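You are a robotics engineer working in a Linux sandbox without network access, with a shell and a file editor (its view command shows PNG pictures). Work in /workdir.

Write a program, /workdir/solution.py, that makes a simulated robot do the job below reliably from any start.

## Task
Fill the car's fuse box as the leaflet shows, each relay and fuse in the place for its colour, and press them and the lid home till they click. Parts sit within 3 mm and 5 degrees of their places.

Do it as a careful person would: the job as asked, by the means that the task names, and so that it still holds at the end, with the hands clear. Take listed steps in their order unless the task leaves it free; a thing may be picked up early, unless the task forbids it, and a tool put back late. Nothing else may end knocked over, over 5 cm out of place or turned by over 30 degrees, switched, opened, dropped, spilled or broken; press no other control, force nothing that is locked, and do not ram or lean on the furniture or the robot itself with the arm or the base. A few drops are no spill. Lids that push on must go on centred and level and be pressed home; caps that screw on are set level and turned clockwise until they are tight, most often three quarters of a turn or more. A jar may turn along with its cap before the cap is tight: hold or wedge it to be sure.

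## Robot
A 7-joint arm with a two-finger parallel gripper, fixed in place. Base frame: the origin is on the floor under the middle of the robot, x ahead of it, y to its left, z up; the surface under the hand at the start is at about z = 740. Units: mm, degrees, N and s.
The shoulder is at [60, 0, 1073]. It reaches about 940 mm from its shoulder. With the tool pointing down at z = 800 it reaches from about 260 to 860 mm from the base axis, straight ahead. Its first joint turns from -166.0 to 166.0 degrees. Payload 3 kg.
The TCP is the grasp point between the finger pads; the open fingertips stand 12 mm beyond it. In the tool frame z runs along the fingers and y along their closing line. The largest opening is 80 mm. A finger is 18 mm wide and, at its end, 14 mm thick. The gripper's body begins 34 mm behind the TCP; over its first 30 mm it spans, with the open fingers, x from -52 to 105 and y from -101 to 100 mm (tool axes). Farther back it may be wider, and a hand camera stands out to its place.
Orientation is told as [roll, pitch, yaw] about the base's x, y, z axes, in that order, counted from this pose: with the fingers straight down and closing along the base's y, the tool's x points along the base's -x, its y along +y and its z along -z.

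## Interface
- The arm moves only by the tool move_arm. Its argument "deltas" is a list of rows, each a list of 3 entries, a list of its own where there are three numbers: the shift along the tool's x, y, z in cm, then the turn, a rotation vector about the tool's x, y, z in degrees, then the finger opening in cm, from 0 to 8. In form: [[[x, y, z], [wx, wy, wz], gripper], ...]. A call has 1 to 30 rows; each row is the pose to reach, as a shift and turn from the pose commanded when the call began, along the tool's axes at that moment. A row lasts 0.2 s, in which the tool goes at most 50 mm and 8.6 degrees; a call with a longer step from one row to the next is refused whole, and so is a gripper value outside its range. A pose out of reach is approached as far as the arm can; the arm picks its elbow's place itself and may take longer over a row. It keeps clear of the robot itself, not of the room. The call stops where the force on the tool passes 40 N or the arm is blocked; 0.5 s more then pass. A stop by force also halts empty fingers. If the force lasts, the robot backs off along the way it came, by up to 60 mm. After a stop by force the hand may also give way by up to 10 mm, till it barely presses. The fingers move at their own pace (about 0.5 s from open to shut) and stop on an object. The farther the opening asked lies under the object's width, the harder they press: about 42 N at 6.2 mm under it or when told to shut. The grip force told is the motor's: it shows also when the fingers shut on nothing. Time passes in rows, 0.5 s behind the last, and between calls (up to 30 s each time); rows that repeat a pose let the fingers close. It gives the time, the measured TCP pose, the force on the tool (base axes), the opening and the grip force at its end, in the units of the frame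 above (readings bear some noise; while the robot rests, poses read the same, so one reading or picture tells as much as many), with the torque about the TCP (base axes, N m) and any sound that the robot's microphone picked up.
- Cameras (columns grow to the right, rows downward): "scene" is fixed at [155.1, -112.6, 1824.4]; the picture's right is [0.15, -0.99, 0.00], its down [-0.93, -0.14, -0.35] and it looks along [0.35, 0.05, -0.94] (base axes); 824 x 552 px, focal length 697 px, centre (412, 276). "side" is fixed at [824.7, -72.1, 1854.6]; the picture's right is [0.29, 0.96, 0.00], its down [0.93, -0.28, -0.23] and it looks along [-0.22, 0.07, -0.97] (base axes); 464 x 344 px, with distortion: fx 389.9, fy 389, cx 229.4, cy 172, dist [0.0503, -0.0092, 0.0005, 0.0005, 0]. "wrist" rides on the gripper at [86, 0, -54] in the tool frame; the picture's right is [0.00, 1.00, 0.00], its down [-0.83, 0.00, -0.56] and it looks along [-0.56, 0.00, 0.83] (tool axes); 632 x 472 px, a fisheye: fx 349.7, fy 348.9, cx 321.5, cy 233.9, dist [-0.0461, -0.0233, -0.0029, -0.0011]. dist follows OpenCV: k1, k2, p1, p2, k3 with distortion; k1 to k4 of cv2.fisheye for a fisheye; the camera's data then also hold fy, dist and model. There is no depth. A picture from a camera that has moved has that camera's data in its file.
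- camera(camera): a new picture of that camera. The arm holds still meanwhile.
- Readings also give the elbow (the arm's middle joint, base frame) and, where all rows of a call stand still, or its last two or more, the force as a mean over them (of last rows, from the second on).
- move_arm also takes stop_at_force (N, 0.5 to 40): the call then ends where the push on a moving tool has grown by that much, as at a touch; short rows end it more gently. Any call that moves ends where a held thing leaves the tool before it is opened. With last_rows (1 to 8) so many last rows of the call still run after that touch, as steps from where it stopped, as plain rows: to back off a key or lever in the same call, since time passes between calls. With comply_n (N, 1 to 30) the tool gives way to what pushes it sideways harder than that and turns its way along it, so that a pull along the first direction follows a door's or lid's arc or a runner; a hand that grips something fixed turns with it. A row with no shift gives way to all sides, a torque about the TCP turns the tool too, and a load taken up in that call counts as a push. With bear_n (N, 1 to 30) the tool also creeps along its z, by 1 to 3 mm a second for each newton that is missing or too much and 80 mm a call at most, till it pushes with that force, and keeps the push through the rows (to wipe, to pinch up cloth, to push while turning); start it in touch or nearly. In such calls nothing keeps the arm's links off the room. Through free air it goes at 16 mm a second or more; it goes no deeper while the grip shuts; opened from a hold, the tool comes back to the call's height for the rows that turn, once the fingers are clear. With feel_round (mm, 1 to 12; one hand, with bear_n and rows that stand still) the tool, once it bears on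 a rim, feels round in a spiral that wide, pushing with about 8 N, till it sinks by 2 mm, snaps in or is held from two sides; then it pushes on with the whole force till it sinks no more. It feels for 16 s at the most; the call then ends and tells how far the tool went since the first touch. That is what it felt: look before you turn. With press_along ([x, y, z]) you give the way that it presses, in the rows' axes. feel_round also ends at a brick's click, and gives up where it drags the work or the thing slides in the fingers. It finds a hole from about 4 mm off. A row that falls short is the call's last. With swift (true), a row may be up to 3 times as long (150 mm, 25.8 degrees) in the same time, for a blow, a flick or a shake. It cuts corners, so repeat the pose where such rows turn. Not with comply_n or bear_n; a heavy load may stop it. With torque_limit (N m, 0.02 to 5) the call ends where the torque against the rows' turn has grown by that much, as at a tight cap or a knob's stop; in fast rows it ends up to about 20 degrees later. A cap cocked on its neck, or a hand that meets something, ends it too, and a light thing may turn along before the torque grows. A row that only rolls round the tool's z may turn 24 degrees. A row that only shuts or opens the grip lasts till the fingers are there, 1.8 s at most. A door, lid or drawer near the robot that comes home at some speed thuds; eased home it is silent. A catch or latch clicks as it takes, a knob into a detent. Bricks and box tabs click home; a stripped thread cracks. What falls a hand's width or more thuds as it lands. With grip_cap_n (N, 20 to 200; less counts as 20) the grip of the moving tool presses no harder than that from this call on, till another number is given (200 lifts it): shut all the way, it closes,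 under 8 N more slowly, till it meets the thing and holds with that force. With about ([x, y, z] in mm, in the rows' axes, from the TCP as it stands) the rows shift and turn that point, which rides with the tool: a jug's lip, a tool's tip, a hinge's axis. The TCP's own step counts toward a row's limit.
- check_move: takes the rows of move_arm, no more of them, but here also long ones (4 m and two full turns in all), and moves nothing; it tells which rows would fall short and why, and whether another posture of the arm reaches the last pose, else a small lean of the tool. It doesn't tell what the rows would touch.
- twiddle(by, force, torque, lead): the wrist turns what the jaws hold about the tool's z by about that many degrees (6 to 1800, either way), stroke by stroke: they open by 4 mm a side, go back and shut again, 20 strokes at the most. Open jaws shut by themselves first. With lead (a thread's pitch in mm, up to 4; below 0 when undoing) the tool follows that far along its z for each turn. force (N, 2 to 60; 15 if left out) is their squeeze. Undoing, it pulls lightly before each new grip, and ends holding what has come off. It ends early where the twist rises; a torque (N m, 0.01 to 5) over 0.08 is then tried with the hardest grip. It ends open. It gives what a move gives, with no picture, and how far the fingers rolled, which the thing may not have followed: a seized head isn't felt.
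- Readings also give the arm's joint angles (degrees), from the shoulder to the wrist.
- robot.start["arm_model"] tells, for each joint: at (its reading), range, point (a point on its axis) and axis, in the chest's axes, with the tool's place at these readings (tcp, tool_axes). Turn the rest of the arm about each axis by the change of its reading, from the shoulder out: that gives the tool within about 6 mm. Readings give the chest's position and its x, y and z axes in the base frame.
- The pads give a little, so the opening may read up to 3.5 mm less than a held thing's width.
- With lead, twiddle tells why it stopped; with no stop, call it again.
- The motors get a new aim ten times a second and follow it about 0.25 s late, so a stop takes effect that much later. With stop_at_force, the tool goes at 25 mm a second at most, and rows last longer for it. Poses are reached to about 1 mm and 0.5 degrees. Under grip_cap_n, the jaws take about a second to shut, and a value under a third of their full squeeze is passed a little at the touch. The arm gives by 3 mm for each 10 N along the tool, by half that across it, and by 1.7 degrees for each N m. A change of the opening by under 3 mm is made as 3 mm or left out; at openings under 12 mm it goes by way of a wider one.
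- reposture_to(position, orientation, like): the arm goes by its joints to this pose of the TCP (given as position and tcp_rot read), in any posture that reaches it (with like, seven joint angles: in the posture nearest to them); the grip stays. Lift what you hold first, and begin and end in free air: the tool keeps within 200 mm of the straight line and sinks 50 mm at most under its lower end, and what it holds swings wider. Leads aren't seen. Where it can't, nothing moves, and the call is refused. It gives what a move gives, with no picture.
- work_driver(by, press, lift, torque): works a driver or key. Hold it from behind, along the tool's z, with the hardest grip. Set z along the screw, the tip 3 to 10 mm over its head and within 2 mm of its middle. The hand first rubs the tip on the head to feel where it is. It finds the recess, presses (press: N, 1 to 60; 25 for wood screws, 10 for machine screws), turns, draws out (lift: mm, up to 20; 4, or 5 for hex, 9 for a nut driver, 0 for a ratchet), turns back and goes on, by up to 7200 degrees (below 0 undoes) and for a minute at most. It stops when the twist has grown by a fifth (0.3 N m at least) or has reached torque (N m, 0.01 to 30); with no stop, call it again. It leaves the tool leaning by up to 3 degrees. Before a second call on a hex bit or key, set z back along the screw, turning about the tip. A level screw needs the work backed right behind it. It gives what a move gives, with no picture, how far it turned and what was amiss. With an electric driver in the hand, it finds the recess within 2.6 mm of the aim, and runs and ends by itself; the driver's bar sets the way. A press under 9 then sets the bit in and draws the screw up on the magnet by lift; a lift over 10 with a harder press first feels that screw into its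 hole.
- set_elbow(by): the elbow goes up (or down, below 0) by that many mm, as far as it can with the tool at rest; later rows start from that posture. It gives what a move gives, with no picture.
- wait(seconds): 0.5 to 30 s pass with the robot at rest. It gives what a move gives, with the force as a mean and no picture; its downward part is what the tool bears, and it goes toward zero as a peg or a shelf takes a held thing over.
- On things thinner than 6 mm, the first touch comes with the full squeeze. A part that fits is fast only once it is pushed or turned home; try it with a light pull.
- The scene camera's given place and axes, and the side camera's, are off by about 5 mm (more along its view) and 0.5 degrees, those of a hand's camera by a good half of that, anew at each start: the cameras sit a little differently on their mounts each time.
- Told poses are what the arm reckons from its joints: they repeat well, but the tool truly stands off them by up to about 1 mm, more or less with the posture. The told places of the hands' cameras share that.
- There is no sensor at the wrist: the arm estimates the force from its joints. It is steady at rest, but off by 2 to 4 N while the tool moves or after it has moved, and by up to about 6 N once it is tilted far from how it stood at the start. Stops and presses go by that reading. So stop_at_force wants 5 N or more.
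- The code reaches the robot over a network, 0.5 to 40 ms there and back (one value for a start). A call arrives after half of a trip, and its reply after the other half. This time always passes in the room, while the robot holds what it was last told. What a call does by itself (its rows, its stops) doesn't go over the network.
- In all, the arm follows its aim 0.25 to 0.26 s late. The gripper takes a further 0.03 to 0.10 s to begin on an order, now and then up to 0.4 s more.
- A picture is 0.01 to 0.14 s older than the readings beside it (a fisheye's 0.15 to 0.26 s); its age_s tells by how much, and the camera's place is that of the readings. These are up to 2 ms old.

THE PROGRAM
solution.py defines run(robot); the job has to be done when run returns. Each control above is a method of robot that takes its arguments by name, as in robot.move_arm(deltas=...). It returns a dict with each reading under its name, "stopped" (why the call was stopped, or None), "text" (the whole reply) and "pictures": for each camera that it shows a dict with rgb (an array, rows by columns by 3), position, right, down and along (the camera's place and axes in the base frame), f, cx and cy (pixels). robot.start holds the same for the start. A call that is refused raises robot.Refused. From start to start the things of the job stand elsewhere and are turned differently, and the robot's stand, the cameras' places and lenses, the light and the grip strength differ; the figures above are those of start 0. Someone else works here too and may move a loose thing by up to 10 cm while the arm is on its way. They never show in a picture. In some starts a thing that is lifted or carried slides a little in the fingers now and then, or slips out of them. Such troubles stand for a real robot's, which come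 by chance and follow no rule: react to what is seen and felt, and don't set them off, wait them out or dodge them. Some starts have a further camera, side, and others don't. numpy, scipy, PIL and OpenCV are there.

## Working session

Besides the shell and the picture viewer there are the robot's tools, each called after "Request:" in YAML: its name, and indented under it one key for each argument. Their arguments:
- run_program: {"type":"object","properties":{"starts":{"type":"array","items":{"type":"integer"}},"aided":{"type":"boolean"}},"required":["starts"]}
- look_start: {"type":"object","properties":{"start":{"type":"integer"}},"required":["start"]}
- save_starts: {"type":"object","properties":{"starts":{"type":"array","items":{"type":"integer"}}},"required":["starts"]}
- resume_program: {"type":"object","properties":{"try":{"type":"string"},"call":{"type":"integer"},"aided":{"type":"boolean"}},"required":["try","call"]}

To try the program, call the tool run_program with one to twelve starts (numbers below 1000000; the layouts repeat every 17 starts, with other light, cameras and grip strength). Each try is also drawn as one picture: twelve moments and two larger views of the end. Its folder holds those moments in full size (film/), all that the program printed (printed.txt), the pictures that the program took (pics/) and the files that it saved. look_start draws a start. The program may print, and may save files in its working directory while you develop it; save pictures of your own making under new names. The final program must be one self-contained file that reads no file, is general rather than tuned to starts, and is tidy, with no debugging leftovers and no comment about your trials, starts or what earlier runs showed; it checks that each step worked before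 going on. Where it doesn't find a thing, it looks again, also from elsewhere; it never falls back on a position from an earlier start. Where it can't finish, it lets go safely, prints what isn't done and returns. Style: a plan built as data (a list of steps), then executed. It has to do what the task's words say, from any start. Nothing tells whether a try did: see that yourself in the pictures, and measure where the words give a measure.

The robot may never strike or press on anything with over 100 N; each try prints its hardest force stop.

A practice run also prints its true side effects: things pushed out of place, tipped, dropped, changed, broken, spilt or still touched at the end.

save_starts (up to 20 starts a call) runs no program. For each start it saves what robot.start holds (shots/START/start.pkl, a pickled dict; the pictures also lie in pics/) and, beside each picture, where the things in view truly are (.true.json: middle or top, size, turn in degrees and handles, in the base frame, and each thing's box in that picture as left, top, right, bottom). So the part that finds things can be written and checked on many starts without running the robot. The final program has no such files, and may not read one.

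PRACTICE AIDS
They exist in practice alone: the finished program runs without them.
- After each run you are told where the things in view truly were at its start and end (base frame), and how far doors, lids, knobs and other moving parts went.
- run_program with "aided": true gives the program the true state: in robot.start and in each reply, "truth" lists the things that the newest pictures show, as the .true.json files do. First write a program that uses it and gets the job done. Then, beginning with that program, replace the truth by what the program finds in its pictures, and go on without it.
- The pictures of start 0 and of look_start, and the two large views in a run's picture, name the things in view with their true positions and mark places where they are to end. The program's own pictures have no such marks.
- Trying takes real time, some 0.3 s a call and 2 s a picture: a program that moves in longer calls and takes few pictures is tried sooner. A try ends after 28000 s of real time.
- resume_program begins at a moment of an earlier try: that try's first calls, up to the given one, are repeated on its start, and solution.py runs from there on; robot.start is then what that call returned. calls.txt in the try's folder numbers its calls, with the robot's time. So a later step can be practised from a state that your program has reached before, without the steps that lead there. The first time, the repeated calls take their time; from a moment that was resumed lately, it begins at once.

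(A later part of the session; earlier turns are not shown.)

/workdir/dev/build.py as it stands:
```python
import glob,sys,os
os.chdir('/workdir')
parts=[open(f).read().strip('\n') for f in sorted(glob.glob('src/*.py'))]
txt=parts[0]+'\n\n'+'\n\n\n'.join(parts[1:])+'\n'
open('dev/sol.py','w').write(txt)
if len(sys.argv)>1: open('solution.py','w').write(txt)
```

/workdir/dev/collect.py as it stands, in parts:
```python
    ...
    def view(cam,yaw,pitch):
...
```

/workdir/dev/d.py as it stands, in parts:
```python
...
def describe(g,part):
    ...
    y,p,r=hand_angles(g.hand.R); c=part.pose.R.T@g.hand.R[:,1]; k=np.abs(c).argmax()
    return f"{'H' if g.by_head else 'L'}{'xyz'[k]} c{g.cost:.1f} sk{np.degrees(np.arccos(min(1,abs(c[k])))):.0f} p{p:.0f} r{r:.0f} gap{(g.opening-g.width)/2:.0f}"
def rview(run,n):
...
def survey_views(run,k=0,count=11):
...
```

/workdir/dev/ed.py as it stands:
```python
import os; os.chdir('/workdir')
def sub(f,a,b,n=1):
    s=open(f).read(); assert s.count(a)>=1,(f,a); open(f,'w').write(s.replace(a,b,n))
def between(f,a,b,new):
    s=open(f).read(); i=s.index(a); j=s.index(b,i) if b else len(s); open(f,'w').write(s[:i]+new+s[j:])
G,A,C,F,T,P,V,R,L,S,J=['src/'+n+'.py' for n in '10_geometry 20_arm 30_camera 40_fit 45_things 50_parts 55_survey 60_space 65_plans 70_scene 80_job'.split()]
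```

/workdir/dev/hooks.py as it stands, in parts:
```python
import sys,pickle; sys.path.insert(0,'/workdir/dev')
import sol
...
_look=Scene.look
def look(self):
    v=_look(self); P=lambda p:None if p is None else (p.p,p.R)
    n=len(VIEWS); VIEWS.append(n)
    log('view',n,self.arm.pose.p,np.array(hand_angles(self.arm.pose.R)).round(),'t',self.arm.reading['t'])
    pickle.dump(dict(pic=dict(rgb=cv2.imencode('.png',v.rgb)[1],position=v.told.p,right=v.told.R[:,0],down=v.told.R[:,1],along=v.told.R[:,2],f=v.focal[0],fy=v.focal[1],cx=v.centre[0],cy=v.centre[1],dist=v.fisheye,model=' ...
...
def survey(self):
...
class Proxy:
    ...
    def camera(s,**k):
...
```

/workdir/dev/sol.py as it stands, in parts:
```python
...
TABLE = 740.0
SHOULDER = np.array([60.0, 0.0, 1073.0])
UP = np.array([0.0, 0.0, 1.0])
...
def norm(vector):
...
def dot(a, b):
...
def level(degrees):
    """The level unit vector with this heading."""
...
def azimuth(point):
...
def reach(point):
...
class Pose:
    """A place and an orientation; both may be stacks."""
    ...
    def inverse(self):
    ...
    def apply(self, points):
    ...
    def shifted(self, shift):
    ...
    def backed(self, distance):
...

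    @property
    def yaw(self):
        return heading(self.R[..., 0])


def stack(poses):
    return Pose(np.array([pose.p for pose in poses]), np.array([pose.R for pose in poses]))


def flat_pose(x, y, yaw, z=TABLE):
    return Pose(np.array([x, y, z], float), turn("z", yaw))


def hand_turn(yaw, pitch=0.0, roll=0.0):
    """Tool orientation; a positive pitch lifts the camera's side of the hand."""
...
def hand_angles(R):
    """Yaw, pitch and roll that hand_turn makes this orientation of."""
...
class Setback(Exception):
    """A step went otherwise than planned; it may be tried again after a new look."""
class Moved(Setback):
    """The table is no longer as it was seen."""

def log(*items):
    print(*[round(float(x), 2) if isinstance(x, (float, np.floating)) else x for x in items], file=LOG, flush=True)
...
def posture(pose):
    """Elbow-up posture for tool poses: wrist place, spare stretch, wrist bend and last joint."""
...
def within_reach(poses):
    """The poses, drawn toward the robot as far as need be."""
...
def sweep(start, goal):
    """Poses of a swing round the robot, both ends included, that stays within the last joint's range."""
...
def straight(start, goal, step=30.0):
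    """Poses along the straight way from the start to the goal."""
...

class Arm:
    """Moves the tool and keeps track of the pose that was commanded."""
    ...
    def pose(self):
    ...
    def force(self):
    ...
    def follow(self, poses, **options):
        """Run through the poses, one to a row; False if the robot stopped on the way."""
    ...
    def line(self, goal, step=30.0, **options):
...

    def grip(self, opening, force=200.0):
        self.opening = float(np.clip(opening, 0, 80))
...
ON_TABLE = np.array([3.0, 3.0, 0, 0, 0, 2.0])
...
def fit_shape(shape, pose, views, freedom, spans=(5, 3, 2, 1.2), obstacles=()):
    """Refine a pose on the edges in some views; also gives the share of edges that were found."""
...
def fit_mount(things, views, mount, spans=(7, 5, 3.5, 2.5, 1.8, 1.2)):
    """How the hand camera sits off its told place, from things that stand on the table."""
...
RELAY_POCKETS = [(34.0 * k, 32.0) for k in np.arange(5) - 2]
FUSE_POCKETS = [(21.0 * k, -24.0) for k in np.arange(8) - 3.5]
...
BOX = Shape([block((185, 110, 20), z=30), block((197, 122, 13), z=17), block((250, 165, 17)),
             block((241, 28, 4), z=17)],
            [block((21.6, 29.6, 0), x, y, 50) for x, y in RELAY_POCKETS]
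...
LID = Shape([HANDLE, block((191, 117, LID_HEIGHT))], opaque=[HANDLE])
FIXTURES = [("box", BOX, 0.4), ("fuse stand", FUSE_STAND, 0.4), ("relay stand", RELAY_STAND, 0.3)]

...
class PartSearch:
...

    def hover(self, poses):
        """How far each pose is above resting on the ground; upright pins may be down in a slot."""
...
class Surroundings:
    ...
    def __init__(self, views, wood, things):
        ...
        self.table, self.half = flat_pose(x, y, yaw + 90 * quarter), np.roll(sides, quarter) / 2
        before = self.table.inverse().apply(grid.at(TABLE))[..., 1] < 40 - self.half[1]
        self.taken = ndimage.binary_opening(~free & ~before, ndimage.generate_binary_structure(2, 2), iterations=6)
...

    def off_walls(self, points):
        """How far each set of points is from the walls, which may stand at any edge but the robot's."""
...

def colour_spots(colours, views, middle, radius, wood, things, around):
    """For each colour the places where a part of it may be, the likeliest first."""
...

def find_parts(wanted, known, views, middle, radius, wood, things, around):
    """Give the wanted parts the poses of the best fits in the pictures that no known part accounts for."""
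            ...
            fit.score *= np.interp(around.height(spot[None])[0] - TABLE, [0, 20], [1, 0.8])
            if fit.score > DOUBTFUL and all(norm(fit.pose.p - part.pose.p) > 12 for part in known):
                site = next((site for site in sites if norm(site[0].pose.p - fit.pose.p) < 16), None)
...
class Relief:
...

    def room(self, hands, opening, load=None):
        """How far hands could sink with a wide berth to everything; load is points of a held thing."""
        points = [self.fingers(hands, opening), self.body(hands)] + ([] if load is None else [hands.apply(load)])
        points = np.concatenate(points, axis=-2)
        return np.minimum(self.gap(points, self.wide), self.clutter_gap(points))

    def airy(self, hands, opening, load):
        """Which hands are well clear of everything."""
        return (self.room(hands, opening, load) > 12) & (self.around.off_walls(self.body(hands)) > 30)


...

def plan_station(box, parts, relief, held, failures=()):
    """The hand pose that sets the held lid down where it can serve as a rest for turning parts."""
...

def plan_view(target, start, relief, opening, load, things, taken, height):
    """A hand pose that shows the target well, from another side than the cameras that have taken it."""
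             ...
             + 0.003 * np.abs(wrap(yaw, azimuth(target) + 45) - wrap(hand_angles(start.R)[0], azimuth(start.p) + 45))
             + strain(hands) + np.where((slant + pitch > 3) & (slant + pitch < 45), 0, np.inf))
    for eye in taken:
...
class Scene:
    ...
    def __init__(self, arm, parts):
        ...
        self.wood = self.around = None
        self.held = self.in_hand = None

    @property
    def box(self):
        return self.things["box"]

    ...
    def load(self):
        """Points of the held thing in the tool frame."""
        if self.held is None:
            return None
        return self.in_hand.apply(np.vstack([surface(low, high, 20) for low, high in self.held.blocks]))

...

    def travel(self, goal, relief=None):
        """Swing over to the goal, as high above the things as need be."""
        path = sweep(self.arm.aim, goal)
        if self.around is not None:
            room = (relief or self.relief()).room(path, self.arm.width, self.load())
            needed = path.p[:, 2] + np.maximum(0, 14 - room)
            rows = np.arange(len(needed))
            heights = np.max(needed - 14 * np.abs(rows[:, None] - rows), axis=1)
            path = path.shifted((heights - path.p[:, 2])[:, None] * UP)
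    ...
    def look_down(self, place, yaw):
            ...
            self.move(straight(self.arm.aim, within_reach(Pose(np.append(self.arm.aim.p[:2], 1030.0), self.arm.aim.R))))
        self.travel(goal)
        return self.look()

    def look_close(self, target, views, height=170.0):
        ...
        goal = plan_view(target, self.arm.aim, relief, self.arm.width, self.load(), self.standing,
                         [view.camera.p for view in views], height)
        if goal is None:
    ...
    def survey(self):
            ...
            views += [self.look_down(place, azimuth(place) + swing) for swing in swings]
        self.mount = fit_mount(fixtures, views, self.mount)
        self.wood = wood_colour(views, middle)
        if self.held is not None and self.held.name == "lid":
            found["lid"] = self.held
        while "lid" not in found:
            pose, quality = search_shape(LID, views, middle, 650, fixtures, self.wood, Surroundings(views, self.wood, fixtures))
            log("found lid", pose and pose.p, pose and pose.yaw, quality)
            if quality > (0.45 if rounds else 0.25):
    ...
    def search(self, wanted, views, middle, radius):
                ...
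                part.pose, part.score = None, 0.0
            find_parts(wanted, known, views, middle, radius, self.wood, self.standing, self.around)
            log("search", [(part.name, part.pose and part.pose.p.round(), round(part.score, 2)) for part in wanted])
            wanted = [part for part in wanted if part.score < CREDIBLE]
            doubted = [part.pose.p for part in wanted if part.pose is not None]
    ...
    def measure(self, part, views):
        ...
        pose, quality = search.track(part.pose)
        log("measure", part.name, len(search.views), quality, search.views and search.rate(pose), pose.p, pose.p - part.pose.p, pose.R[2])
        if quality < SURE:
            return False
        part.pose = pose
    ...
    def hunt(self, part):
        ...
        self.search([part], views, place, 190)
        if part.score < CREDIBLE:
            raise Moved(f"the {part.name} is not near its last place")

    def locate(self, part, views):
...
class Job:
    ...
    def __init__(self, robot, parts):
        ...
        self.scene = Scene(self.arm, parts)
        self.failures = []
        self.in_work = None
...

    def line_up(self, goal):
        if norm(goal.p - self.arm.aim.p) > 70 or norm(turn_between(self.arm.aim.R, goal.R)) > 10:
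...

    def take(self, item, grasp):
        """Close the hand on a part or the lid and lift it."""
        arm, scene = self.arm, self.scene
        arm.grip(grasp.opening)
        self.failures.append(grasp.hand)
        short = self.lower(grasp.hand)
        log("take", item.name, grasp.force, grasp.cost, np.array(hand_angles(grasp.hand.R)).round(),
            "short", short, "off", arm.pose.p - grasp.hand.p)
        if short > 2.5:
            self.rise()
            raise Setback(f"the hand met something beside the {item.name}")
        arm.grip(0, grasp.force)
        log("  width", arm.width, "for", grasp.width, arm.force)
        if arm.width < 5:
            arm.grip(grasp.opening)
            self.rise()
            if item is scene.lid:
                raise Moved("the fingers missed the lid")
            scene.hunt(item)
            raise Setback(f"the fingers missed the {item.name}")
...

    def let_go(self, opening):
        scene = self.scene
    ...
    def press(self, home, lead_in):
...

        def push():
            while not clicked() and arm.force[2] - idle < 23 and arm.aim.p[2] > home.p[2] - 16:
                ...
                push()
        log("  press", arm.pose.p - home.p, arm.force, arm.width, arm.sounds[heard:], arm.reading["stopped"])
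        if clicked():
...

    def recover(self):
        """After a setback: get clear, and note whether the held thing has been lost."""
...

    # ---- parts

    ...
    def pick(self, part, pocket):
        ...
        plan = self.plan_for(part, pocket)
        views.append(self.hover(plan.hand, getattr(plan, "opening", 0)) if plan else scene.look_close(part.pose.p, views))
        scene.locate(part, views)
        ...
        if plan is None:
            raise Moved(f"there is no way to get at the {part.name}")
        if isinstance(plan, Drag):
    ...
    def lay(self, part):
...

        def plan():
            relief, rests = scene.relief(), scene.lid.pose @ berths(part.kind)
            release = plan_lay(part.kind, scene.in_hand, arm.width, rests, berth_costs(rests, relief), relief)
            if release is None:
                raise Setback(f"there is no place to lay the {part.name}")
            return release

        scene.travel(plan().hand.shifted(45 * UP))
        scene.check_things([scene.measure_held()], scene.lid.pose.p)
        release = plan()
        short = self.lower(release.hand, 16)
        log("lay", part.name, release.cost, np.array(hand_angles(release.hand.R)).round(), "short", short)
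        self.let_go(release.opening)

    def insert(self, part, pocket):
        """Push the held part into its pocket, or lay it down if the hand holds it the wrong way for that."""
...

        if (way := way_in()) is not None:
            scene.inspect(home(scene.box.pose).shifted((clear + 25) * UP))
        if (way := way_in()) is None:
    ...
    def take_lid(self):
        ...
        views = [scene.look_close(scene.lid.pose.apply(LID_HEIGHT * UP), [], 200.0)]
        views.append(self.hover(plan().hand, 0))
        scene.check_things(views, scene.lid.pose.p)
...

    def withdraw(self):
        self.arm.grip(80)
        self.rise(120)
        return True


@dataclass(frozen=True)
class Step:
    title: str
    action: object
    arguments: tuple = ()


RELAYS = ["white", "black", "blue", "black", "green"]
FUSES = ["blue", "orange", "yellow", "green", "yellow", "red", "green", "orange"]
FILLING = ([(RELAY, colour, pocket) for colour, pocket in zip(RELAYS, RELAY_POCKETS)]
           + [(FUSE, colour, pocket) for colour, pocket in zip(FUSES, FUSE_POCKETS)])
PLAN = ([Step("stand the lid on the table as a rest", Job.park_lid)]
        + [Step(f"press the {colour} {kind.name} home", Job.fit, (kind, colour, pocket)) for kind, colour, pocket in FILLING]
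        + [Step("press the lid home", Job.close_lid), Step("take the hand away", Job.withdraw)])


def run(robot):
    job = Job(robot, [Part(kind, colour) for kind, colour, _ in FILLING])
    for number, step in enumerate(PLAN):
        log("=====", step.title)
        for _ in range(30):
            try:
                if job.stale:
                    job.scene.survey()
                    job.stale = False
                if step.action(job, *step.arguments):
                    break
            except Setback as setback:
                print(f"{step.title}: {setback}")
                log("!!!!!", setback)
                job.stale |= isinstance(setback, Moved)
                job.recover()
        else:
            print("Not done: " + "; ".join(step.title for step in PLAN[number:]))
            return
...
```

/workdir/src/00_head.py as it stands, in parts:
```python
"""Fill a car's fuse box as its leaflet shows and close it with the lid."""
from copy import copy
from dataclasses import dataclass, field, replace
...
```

```bash
cd /workdir; export OMP_NUM_THREADS=1 OPENBLAS_NUM_THREADS=1; cat > /tmp/e1.py <<'E'
import sys; sys.path.insert(0,'/workdir/dev')
from ed import *
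# arm
sub(A,'''class Arm:''','''def ramp(needs, slope):
    """The lowest profile over these needs that changes by no more than slope from row to row."""
    rows = np.arange(len(needs))
    return np.max(needs - slope * np.abs(rows[:, None] - rows), axis=1)


class Arm:''')
sub(A,'''    def grip(self, opening''','''    @property
    def elbow_drift(self):
        """How far the elbow has strayed to a side of the upright plane through shoulder and wrist."""
        return dot(self.reading["elbow"] - SHOULDER, level(azimuth(posture(self.pose)[0]) + 90))

    def raise_elbow(self):
        if abs(self.elbow_drift) > 50:
            before = self.elbow_drift, self.reading["elbow"], self.pose.p
            self.reading = self.robot.set_elbow(by=300)
            log("elbow", *before, self.elbow_drift, self.reading["elbow"], self.pose.p, self.reading["text"][:200].replace("\\n", " "))

    def grip(self, opening''')
# surroundings
sub(V,'''        before = self.table.inverse()''','''        self.outward = level(self.table.yaw + np.array([0, 90, 180]))
        before = self.table.inverse()''')
between(V,'    def off_walls','def colour_spots','''    def wall_gaps(self, points):
        """How far each set of points is from the walls, which may stand at any edge but the robot's."""
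        return self.half[[0, 1, 0]] - np.max((points - self.table.p) @ self.outward.T, axis=-2)

    def off_walls(self, points):
        return self.wall_gaps(points).min(axis=-1)


''')
sub(V,'''def find_parts(wanted, known, views, middle, radius, wood, things, around):''','''def find_parts(wanted, known, views, middle, radius, wood, things, around, barren):''')
sub(V,'''            if fit.score > DOUBTFUL and all''','''            fit.score *= 0.85 ** sum(name == fit.name and norm(spot - place) < 20 for name, place in barren)
            if fit.score > DOUBTFUL and all''')
sub(R,'''    def room(self, hands, opening, load=None):
        """How far hands could sink with a wide berth to everything; load is points of a held thing."""
        points = [self.fingers(hands, opening), self.body(hands)] + ([] if load is None else [hands.apply(load)])
        points = np.concatenate(points, axis=-2)
        return np.minimum(self.gap(points, self.wide), self.clutter_gap(points))

    def airy(self, hands, opening, load):
        """Which hands are well clear of everything."""
        return (self.room(hands, opening, load) > 12) & (self.around.off_walls(self.body(hands)) > 30)
''','''    def bulk(self, hands, opening, load):
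        """Points all over the hands; load is points of a held thing in the tool frame."""
        return np.concatenate([self.fingers(hands, opening), self.body(hands), hands.apply(load)], axis=-2)

    def room(self, points):
        """How far each set of points could sink with a wide berth to everything."""
        return np.minimum(self.gap(points, self.wide), self.clutter_gap(points))

    def airy(self, hands, opening, load):
        """Which hands are well clear of everything."""
        points = self.bulk(hands, opening, load)
        return (self.room(points) > 12) & (self.around.off_walls(points) > 30)
''')
sub(T,'''[("box", BOX, 0.4), ("fuse stand", FUSE_STAND, 0.4), ("relay stand", RELAY_STAND, 0.3)]''','''[("box", BOX, 0.3), ("fuse stand", FUSE_STAND, 0.35), ("relay stand", RELAY_STAND, 0.27)]''')
sub(L,'''def plan_view(target, start, relief, opening, load, things, taken, height):''','''def plan_view(target, start, relief, opening, load, things, taken, height, failures):''')
sub(L,'''             + strain(hands) + np.where((slant + pitch > 3)''','''             + strain(hands) + shunned(hands, failures, 40) + np.where((slant + pitch > 3)''')
sub(L,'''def plan_station(''','''def plan_free_spot(near, relief, opening, failures):
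    """An upright hand with its fingertips just above a bare part of the table."""
    r, bearing = choices(r=np.arange(320, 641, 20), bearing=azimuth(near) + np.arange(-75, 76, 3))
    places = SHOULDER + r[:, None] * level(bearing)
    places[:, 2] = TABLE + 14
    hands = Pose(places, hand_turn(bearing))
    bare = np.minimum(relief.spacing(places), relief.around.inside(places) - 40)
    costs = np.interp(bare, [20, 60, 110], [6, 1.5, 0]) + 0.002 * norm(places - near) + shunned(hands, failures, 60)
    return cheapest(costs + strain(hands),
                    lambda index: (crowding(relief, hands[index], opening), lambda k, cost: hands[index[k]]), batch=40)


def plan_station(''')
# scene
sub(S,'''        self.held = self.in_hand = None
''','''        self.held = self.in_hand = None
        self.failures = []
        self.barren = []
        self.berth = 14.0
''')
sub(S,'''        if self.held is None:
            return None
        return self.in_hand''','''        if self.held is None:
            return np.zeros((0, 3))
        return self.in_hand''')
between(S,'    def travel(','    def look(self)','''    @contextmanager
    def trying(self, hand):
        """Shun this pose of the hand from now on if the moves with it go wrong."""
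        try:
            yield
        except Setback:
            self.failures.append(hand)
            raise

    def travel(self, goal, relief=None):
        """Swing over to the goal, as high above the things and as far from the walls as need be."""
        arm = self.arm
        path = sweep(arm.aim, goal)
        if self.around is not None:
            relief = relief or self.relief()
            gaps = self.around.wall_gaps(relief.bulk(path, arm.width, self.load()))
            for outward, gap in zip(self.around.outward, gaps.T):
                path = path.shifted(-ramp(np.maximum(0, self.berth + 14 - gap), 14)[:, None] * outward)
            lack = np.maximum(0, self.berth - relief.room(relief.bulk(path, arm.width, self.load())))
            path = path.shifted((ramp(path.p[:, 2] + lack, 14) - path.p[:, 2])[:, None] * UP)
        path = within_reach(path)
        poses = straight(arm.aim, path[0], 18) if norm(path.p[0] - arm.aim.p) > 0.5 else []
        for k in range(1, len(path.p)):
            poses += straight(path[k - 1], path[k], 46)
        if norm(path.p[-1] - goal.p) > 0.1:
            poses += straight(path[-1], goal, 12)
        arm.raise_elbow()
        try:
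            with self.trying(goal):
                self.move(poses)
        except Setback:
            self.berth = min(self.berth + 12, 50)
            raise
        arm.raise_elbow()

''')
sub(S,'''[view.camera.p for view in views], height)''','''[view.camera.p for view in views], height, self.failures)''')
sub(S,'''        self.travel(goal)
        return self.look()
''','''        if self.around is not None:
            goal = goal.shifted(-np.maximum(0, 40 - self.around.wall_gaps(Relief.body(goal))) @ self.around.outward)
        self.travel(goal)
        return self.look()
''')
sub(S,'''        self.mount = fit_mount(fixtures, views, self.mount)
''','''        self.mount = fit_mount(fixtures, views, self.mount)
        box = found["box"]
        ways_round = [flat_pose(*box.pose.p[:2], box.pose.yaw + flip) for flip in (0, 180)]
        box.pose, _ = max((fit_shape(BOX, pose, views, ON_TABLE) for pose in ways_round), key=lambda fit: fit[1])
        log("box", box.pose.yaw, [round(fit_shape(BOX, pose, views, ON_TABLE)[1], 2) for pose in ways_round])
        self.mount = fit_mount(fixtures, views, self.mount, (2.5, 1.8, 1.2))
''')
sub(S,'''self.standing, self.around)
            log("search"''','''self.standing, self.around, self.barren)
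            log("search"''')
sub(S,'''if part.score < CREDIBLE]''','''if part.score < SURE]''')
sub(S,'''search.views and search.rate(pose), ''','')
sub(S,'''        if quality < SURE:
            return False''','''        if quality < 0.45:
            return False''')
sub(S,'''        if part.score < CREDIBLE:
            raise Moved''','''        if part.score < CREDIBLE:
            self.barren.append((part.name, place))
            raise Moved''')
sub('src/00_head.py','from copy import copy','from contextlib import contextmanager\nfrom copy import copy')
# job
s=open(J).read().replace('self.failures','self.scene.failures').replace('        self.scene.failures = []\n',''); open(J,'w').write(s)
between(J,'    def take(self, item','    def let_go','''    def take(self, item, grasp):
        """Close the hand on a part or the lid and lift it."""
        arm, scene = self.arm, self.scene
        arm.grip(grasp.opening)
        with scene.trying(grasp.hand):
            short = self.lower(grasp.hand)
            log("take", item.name, grasp.force, grasp.cost, np.array(hand_angles(grasp.hand.R)).round(),
                "short", short, "off", arm.pose.p - grasp.hand.p)
            if short > 2.5:
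                raise Setback(f"the hand met something beside the {item.name}")
            arm.grip(0, grasp.force)
            log("  width", arm.width, "for", grasp.width, arm.force)
            if arm.width < 5:
                arm.grip(grasp.opening)
                raise (Moved if item is scene.lid else Setback)(f"the fingers missed the {item.name}")
            scene.held, scene.in_hand = item, squeezed(item, arm.pose.inverse() @ item.pose, arm.width)
            self.rise()

''')
between(J,'        def push():','        log("  press"','''        def push(limit):
            while not clicked() and (force := arm.force[2] - idle) < limit and arm.aim.p[2] > home.p[2] - 19:
                step = np.clip(0.3 * (limit + 3 - force), 1.2, 2.4) * (down if force > 4 else -UP)
                if not arm.line(arm.aim.shifted(step), 1.2):
                    break
                log("    push", arm.pose.p - home.p, arm.force)

        push(23)
        for radius, limit in ((1.5, 28), (2.8, 32)):
            if not clicked() and arm.width > 5:
                middle = arm.aim.shifted(-4.5 * down)
                arm.follow([middle] + [middle.shifted(radius * level(angle)) for angle in range(0, 391, 30)] + [middle])
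                push(limit)
''')
between(J,'    def recover(self)','    # ---- parts','''    def put_down(self):
        """Set the held part down on the bare table, however it lies in the fingers."""
        arm, scene = self.arm, self.scene
        hand = plan_free_spot(arm.aim.p, scene.relief(), arm.width + 14, scene.failures)
        if hand is None:
            raise Moved("there is no free place on the table")
        scene.travel(hand.shifted(55 * UP))
        log("put down", self.lower(hand, 45))
        self.let_go(arm.width + 14)

    def recover(self):
        """After a setback: get clear, and note whether the held thing has been lost."""
        arm, scene = self.arm, self.scene
        if scene.held is not None and arm.width < 5:
            item, scene.held = scene.held, None
            place = (arm.pose @ scene.in_hand).p
            item.pose = Pose(np.append(place[:2], ground(place, scene.standing) + 8), item.pose.R)
            self.stale |= item is scene.lid
        if arm.aim.p[2] < 900:
            arm.line(within_reach(arm.aim.shifted(35 * upward(arm.aim.R))), 8)
        if scene.held is None:
            arm.grip(max(arm.opening, 50))

''')
sub(J,'''        views.append(self.hover(plan.hand, getattr(plan, "opening", 0)) if plan else scene.look_close(part.pose.p, views))''','''        views.append(self.hover(plan.hand) if plan else scene.look_close(part.pose.p, views))''')
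between(J,'    def hover(','    def line_up','''    def hover(self, hand):
        """Look at the place of a grasp between the open fingers."""
        self.arm.grip(56)
        with self.scene.trying(hand):
            self.scene.travel(within_reach(hand.shifted(50 * upward(hand.R)).backed(25)))
        return self.scene.look()

''')
sub(J,'self.hover(plan().hand, 0)','self.hover(plan().hand)')
sub(J,'''            raise Moved(f"there is no way to get at''','''            raise Stuck(f"there is no way to get at''')
between(J,'        def plan():\n            relief, rests','    def insert(','''        def plan():
            relief, rests = scene.relief(), scene.lid.pose @ berths(part.kind)
            return plan_lay(part.kind, scene.in_hand, arm.width, rests, berth_costs(rests, relief), relief)

        if release := plan():
            scene.travel(release.hand.shifted(45 * UP))
            scene.check_things([scene.measure_held()], scene.lid.pose.p)
            release = plan()
        if release is None:
            return self.put_down()
        short = self.lower(release.hand, 16)
        log("lay", part.name, release.cost, np.array(hand_angles(release.hand.R)).round(), "short", short)
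        self.let_go(release.opening)

''')
sub(J,'''        if (way := way_in()) is not None:
            scene.inspect''','''        if abs(np.ptp(scene.in_hand.apply(part.kind.corners)[:, 1]) - arm.width - 1) > 4:
            return self.put_down()
        if (way := way_in()) is not None:
            scene.inspect''')
between(J,'    def withdraw(self)',None,'''    def withdraw(self):
        self.arm.grip(80)
        self.rise(120)
        return True

    def empty_hand(self):
        if self.scene.held is not None:
            self.park_lid() if self.scene.held is self.scene.lid else self.put_down()
        return True

    def carry_out(self, step):
        """Work at a step through its setbacks; False if it will not succeed."""
        self.in_work, setbacks, in_a_row = self.scene.held, 0, 0
        for _ in range(26):
            try:
                if self.stale:
                    self.scene.survey()
                    self.stale = False
                if step.action(self, *step.arguments):
                    return True
                in_a_row = 0
            except Setback as setback:
                log("!!!!!", setback, self.arm.pose.p, self.arm.force, self.arm.elbow_drift)
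                setbacks, in_a_row = setbacks + 1, in_a_row + 1
                self.stale |= isinstance(setback, Moved) or in_a_row % 4 == 0
                self.recover()
                if setbacks > 10 or isinstance(setback, Stuck) and setbacks > 1:
                    print(f"Cannot {step.title}: {setback}.")
                    break
        return False


@dataclass(frozen=True)
class Step:
    """One step of the plan; those of the same stage may be taken in any order."""
    stage: int
    title: str
    action: object
    arguments: tuple = ()


RELAYS = ["white", "black", "blue", "black", "green"]
FUSES = ["blue", "orange", "yellow", "green", "yellow", "red", "green", "orange"]
FILLING = ([(RELAY, colour, pocket) for colour, pocket in zip(RELAYS, RELAY_POCKETS)]
           + [(FUSE, colour, pocket) for colour, pocket in zip(FUSES, FUSE_POCKETS)])
PLAN = ([Step(0, "stand the lid on the table as a rest", Job.park_lid)]
        + [Step(1 if kind is RELAY else 2, f"press the {colour} {kind.name} home", Job.fit, (kind, colour, pocket))
           for kind, colour, pocket in FILLING]
        + [Step(3, "press the lid home", Job.close_lid), Step(4, "take the hand away", Job.withdraw)])
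LET_GO = Step(0, "set down what the hand holds", Job.empty_hand)


def run(robot):
    job = Job(robot, [Part(kind, colour) for kind, colour, _ in FILLING])
    todo, put_off = list(PLAN), set()
    while todo:
        step = todo[0]
        log("=====", step.title)
        if job.carry_out(step):
            todo.pop(0)
        elif job.carry_out(LET_GO) and step not in put_off:
            put_off.add(step)
            todo.sort(key=lambda other: (other.stage, other is step))
        else:
            break
    print("Not done: " + "; ".join(step.title for step in todo) if todo else "Done.")
''')
sub(A,'''def log(''','''class Stuck(Setback):
    """No move has been found that would bring the step forward."""


def log(''')
sub('dev/hooks.py',"'t',self.arm.reading['t'])","'t',self.arm.reading['t'],'elbow',round(self.arm.elbow_drift))")
E
python3 /tmp/e1.py; cd dev; python3 build.py; python3 t28.py
```

```text
[397.1  610.58 740.  ] -45.000000000000014 [700.04 420.02]
NONE NONE 837.085789122363
```

View /workdir/v/a.png

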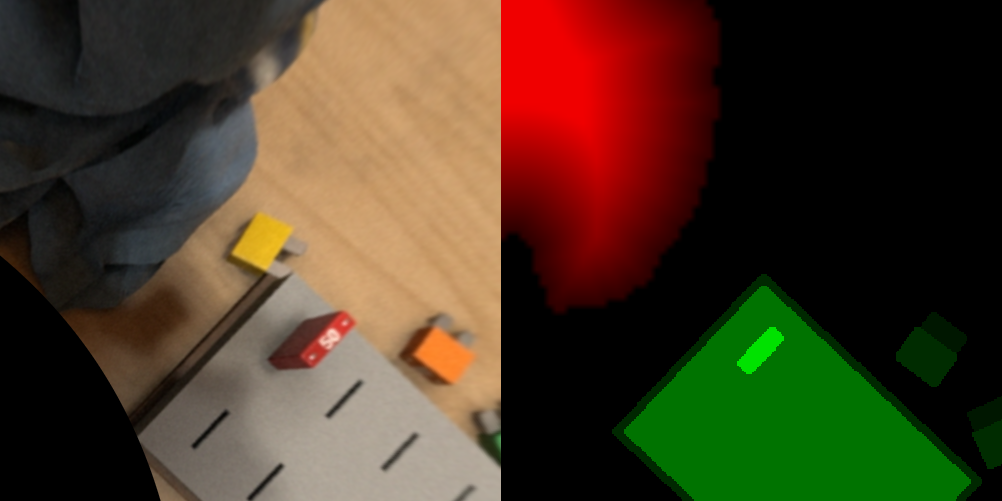

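```bash
cd /workdir/dev; export OMP_NUM_THREADS=1 OPENBLAS_NUM_THREADS=1; sed -i "s/{'H' if g.by_head else 'L'}//" d.py; cat > t28.py <<'E'
from d import *
run='020_start22'; S,T,P,V,wood=survey_views(run,1); S=Surroundings(V,wood,T)
v=rview(run,102); p=min(v.parts,key=lambda p:norm(p.pose.p-[206,824,746])); print(p.pose.p,p.pose.R)
sc=Scene(None,[p]); sc.around=S; sc.things={t.name:t for t in v.things}
rel=sc.relief(without=p)
t=time.time(); g=plan_lift(p,rel); d=plan_drag(p,rel); print(describe(g,p),describe(d,p),reach(p.pose.p),time.time()-t)
for pitch in range(-40,45,10):
    print(pitch,[round(float(posture(Pose(p.pose.p+6*UP,hand_turn(azimuth(p.pose.p)+y,pitch)))[1])) for y in range(-120,200,30)], [round(float(posture(Pose(p.pose.p+6*UP,hand_turn(azimuth(p.pose.p)+y,pitch)))[3])) for y in (0,180)])
E
python3 t28.py
```

```text
[206.11 824.24 746.73] [[ 0.15 -0.53 -0.83]
 [-0.11 -0.85  0.52]
 [-0.98  0.01 -0.19]]
y c2.9 sk30 p-20 r0 gap5 D c4.7 [47. 17.] p32 837.085789122363 0.6887264251708984
-40 [-121, -56, 2, 29, 47, 29, 2, -56, -121, -171, -190] [0, -180]
-30 [-99, -49, -2, 25, 37, 25, -2, -49, -99, -136, -151] [0, -180]
-20 [-77, -43, -11, 11, 18, 11, -11, -43, -77, -102, -111] [0, -180]
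-10 [-56, -39, -23, -11, -7, -11, -23, -39, -56, -69, -74] [0, -180]
0 [-38, -38, -38, -38, -38, -38, -38, -38, -38, -38, -38] [0, -180]
10 [-23, -39, -56, -69, -74, -69, -56, -39, -23, -11, -7] [0, -180]
20 [-11, -43, -77, -102, -111, -102, -77, -43, -11, 11, 18] [0, -180]
30 [-2, -49, -99, -136, -151, -136, -99, -49, -2, 25, 37] [0, -180]
40 [2, -56, -121, -171, -190, -171, -121, -56, 2, 29, 47] [0, -180]
```

Request:
run_program:
  starts: [17,19,20,22]
  aided: true

```text
start 17: the program ran to its end; ended at 885 s after 694 calls; force stops 0; side effects: none; picture: runs/021_start17/film.png
truly, at the start (base frame, mm): fuse box middle [605.0, 20.0, 765.0], turned -90.0 degrees; blue fuse middle [695.0, 279.0, 748.0], turned -3.0 degrees; orange fuse middle [456.0, 261.0, 744.0], turned -33.0 degrees; yellow fuse middle [645.0, 220.0, 767.0], turned -90.0 degrees; green fuse middle [524.0, 241.0, 744.0], turned -141.0 degrees; yellow fuse middle [585.0, 300.0, 767.0], turned -90.0 degrees; red fuse middle [645.0, 340.0, 767.0], turned -90.0 degrees; green fuse middle [695.0, 383.0, 744.0], turned 170.0 degrees; orange fuse middle [459.0, 173.0, 744.0], turned 27.0 degrees; white relay middle [489.0, -332.0, 750.0], turned -16.0 degrees; black relay middle [555.0, -165.0, 768.0], turned -90.0 degrees; blue relay middle [733.0, -133.0, 756.0], turned 68.0 degrees; black relay middle [498.0, -380.0, 750.0], turned 162.0 degrees; green relay middle [555.0, -265.0, 768.0], turned -90.0 degrees; clear lid middle [713.0, -335.0, 777.0], turned -127.0 degrees; relay stand middle [630.0, -265.0, 750.0], turned -90.0 degrees
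truly, at the end (base frame, mm): fuse box middle [605.0, 20.0, 765.0], turned -90.0 degrees; blue fuse middle [415.0, 414.0, 792.0], turned 89.0 degrees; orange fuse middle [456.0, 261.0, 744.0], turned -33.0 degrees; yellow fuse middle [645.0, 220.0, 767.0], turned -90.0 degrees; green fuse middle [524.0, 241.0, 744.0], turned -141.0 degrees; yellow fuse middle [585.0, 300.0, 767.0], turned -90.0 degrees; red fuse middle [645.0, 340.0, 767.0], turned -90.0 degrees; green fuse middle [695.0, 383.0, 744.0], turned 170.0 degrees; orange fuse middle [459.0, 173.0, 744.0], turned 27.0 degrees; white relay middle [637.0, 88.0, 793.0], turned -90.0 degrees; black relay middle [637.0, 54.0, 793.0], turned -90.0 degrees; blue relay middle [637.0, 20.0, 793.0], turned -90.0 degrees; black relay middle [637.0, -14.0, 792.0], turned -90.0 degrees; green relay middle [637.0, -48.0, 792.0], turned -90.0 degrees; clear lid middle [384.0, 480.0, 772.0], turned -90.0 degrees; fuse stand middle [615.0, 280.0, 751.0], turned -90.0 degrees
Cannot press the blue fuse home: the arm stopped on its way (out of reach).
Cannot set down what the hand holds: the arm stopped on its way (out of reach).
Not done: press the blue fuse home; press the orange fuse home; press the yellow fuse home; press the green fuse home; press the yellow fuse home; press the red fuse home; press the green fuse home; press the orange fuse home; press the lid home; take the hand away

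start 19: the program ran to its end; ended at 1282 s after 1079 calls; force stops 1, the hardest at 40 N; side effects: none; picture: runs/021_start19/film.png
truly, at the start (base frame, mm): fuse box middle [578.0, 398.0, 765.0], turned 41.0 degrees; blue fuse middle [395.0, 679.0, 767.0], turned -46.0 degrees; orange fuse middle [380.0, 608.0, 767.0], turned -46.0 degrees; yellow fuse middle [451.0, 621.0, 767.0], turned -46.0 degrees; green fuse middle [324.0, 666.0, 767.0], turned -46.0 degrees; yellow fuse middle [338.0, 741.0, 748.0], turned 132.0 degrees; red fuse middle [421.0, 725.0, 747.0], turned 8.0 degrees; green fuse middle [423.0, 650.0, 767.0], turned -46.0 degrees; orange fuse middle [481.0, 659.0, 747.0], turned 44.0 degrees; white relay middle [695.0, 109.0, 750.0], turned -78.0 degrees; black relay middle [594.0, 236.0, 750.0], turned 135.0 degrees; blue relay middle [698.0, 234.0, 768.0], turned -48.0 degrees; black relay middle [761.0, 50.0, 750.0], turned 108.0 degrees; green relay middle [732.0, 197.0, 768.0], turned -48.0 degrees; clear lid middle [817.0, 275.0, 780.0], turned -48.0 degrees; fuse stand middle [387.0, 644.0, 751.0], turned -46.0 degrees
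truly, at the end (base frame, mm): fuse box middle [578.0, 398.0, 765.0], turned 41.0 degrees; blue fuse middle [538.0, 332.0, 789.0], turned 41.0 degrees; orange fuse middle [554.0, 345.0, 789.0], turned 41.0 degrees; yellow fuse middle [570.0, 359.0, 789.0], turned 41.0 degrees; green fuse middle [586.0, 373.0, 789.0], turned 41.0 degrees; yellow fuse middle [601.0, 387.0, 789.0], turned 41.0 degrees; red fuse middle [617.0, 401.0, 789.0], turned 41.0 degrees; green fuse middle [633.0, 414.0, 789.0], turned 41.0 degrees; orange fuse middle [649.0, 428.0, 789.0], turned 41.0 degrees; white relay middle [505.0, 378.0, 792.0], turned 41.0 degrees; black relay middle [531.0, 400.0, 792.0], turned 41.0 degrees; blue relay middle [557.0, 423.0, 793.0], turned 41.0 degrees; black relay middle [582.0, 445.0, 792.0], turned 41.0 degrees; green relay middle [608.0, 467.0, 792.0], turned 41.0 degrees; clear lid middle [578.0, 398.0, 804.0], turned -139.0 degrees; fuse box leaflet middle [770.0, 634.0, 873.0], turned -52.0 degrees
Done.

start 20: the program ran to its end; ended at 1894 s after 1512 calls; force stops 0; side effects: none; picture: runs/021_start20/film.png
truly, at the start (base frame, mm): fuse box middle [605.0, -130.0, 765.0], turned -90.0 degrees; blue fuse middle [533.0, 223.0, 744.0], turned -81.0 degrees; orange fuse middle [638.0, 24.0, 744.0], turned 80.0 degrees; yellow fuse middle [645.0, 70.0, 767.0], turned -90.0 degrees; green fuse middle [699.0, 46.0, 744.0], turned -113.0 degrees; yellow fuse middle [585.0, 150.0, 767.0], turned -90.0 degrees; red fuse middle [645.0, 190.0, 767.0], turned -90.0 degrees; green fuse middle [602.0, 242.0, 744.0], turned -41.0 degrees; orange fuse middle [532.0, 130.0, 744.0], turned -112.0 degrees; white relay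 middle [555.0, -465.0, 768.0], turned -90.0 degrees; black relay middle [546.0, -276.0, 750.0], turned -5.0 degrees; blue relay middle [663.0, -283.0, 756.0], turned 90.0 degrees; black relay middle [469.0, -498.0, 750.0], turned 165.0 degrees; green relay middle [555.0, -415.0, 768.0], turned -90.0 degrees; clear lid middle [691.0, -479.0, 780.0], turned -122.0 degrees; fuse stand middle [615.0, 130.0, 751.0], turned -90.0 degrees
truly, at the end (base frame, mm): fuse box middle [605.0, -130.0, 765.0], turned -90.0 degrees; blue fuse middle [581.0, -56.0, 789.0], turned -90.0 degrees; orange fuse middle [581.0, -203.0, 789.0], turned -90.0 degrees; yellow fuse middle [581.0, -98.0, 789.0], turned -90.0 degrees; green fuse middle [581.0, -119.0, 789.0], turned -90.0 degrees; yellow fuse middle [581.0, -140.0, 789.0], turned -90.0 degrees; red fuse middle [581.0, -161.0, 789.0], turned -90.0 degrees; green fuse middle [581.0, -182.0, 789.0], turned -90.0 degrees; orange fuse middle [581.0, -77.0, 789.0], turned -90.0 degrees; white relay middle [637.0, -62.0, 792.0], turned -90.0 degrees; black relay middle [637.0, -164.0, 792.0], turned -90.0 degrees; blue relay middle [637.0, -130.0, 792.0], turned -90.0 degrees; black relay middle [637.0, -96.0, 793.0], turned -90.0 degrees; green relay middle [637.0, -198.0, 792.0], turned -90.0 degrees; clear lid middle [605.0, -130.0, 804.0], turned 90.0 degrees; fuse box leaflet middle [894.0, -125.0, 873.0], turned -97.0 degrees
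Done.

start 22: the program ran to its end; ended at 1500 s after 1217 calls; force stops 1, the hardest at 40 N; side effects: none; picture: runs/021_start22/film.png
truly, at the start (base frame, mm): fuse box middle [414.0, 513.0, 765.0], turned -45.0 degrees; blue fuse middle [179.0, 791.0, 747.0], turned 135.0 degrees; orange fuse middle [315.0, 765.0, 744.0], turned 52.0 degrees; yellow fuse middle [215.0, 822.0, 751.0], turned 154.0 degrees; green fuse middle [201.0, 630.0, 747.0], turned -137.0 degrees; yellow fuse middle [202.0, 697.0, 767.0], turned -45.0 degrees; red fuse middle [216.0, 767.0, 767.0], turned -45.0 degrees; green fuse middle [355.0, 716.0, 744.0], turned 175.0 degrees; orange fuse middle [103.0, 541.0, 744.0], turned 113.0 degrees; white relay middle [722.0, 230.0, 756.0], turned -56.0 degrees; black relay middle [466.0, 324.0, 750.0], turned 127.0 degrees; blue relay middle [542.0, 413.0, 758.0], turned 128.0 degrees; black relay middle [605.0, 184.0, 754.0], turned -135.0 degrees; green relay middle [580.0, 276.0, 768.0], turned -45.0 degrees; clear lid middle [661.0, 357.0, 780.0], turned -45.0 degrees
truly, at the end (base frame, mm): fuse box middle [414.0, 513.0, 765.0], turned -45.0 degrees; blue fuse middle [345.0, 547.0, 789.0], turned -45.0 degrees; orange fuse middle [449.0, 443.0, 789.0], turned -45.0 degrees; yellow fuse middle [404.0, 488.0, 789.0], turned -45.0 degrees; green fuse middle [389.0, 503.0, 789.0], turned -45.0 degrees; yellow fuse middle [374.0, 518.0, 789.0], turned -45.0 degrees; red fuse middle [419.0, 473.0, 789.0], turned -45.0 degrees; green fuse middle [434.0, 458.0, 789.0], turned -45.0 degrees; orange fuse middle [360.0, 533.0, 790.0], turned -45.0 degrees; white relay middle [388.0, 583.0, 793.0], turned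 -45.0 degrees; black relay middle [461.0, 511.0, 793.0], turned -45.0 degrees; blue relay middle [437.0, 535.0, 793.0], turned -45.0 degrees; black relay middle [412.0, 559.0, 792.0], turned -45.0 degrees; green relay middle [485.0, 487.0, 792.0], turned -45.0 degrees; clear lid middle [414.0, 513.0, 804.0], turned -45.0 degrees; fuse box leaflet middle [607.0, 719.0, 873.0], turned -35.0 degrees
Done.
```

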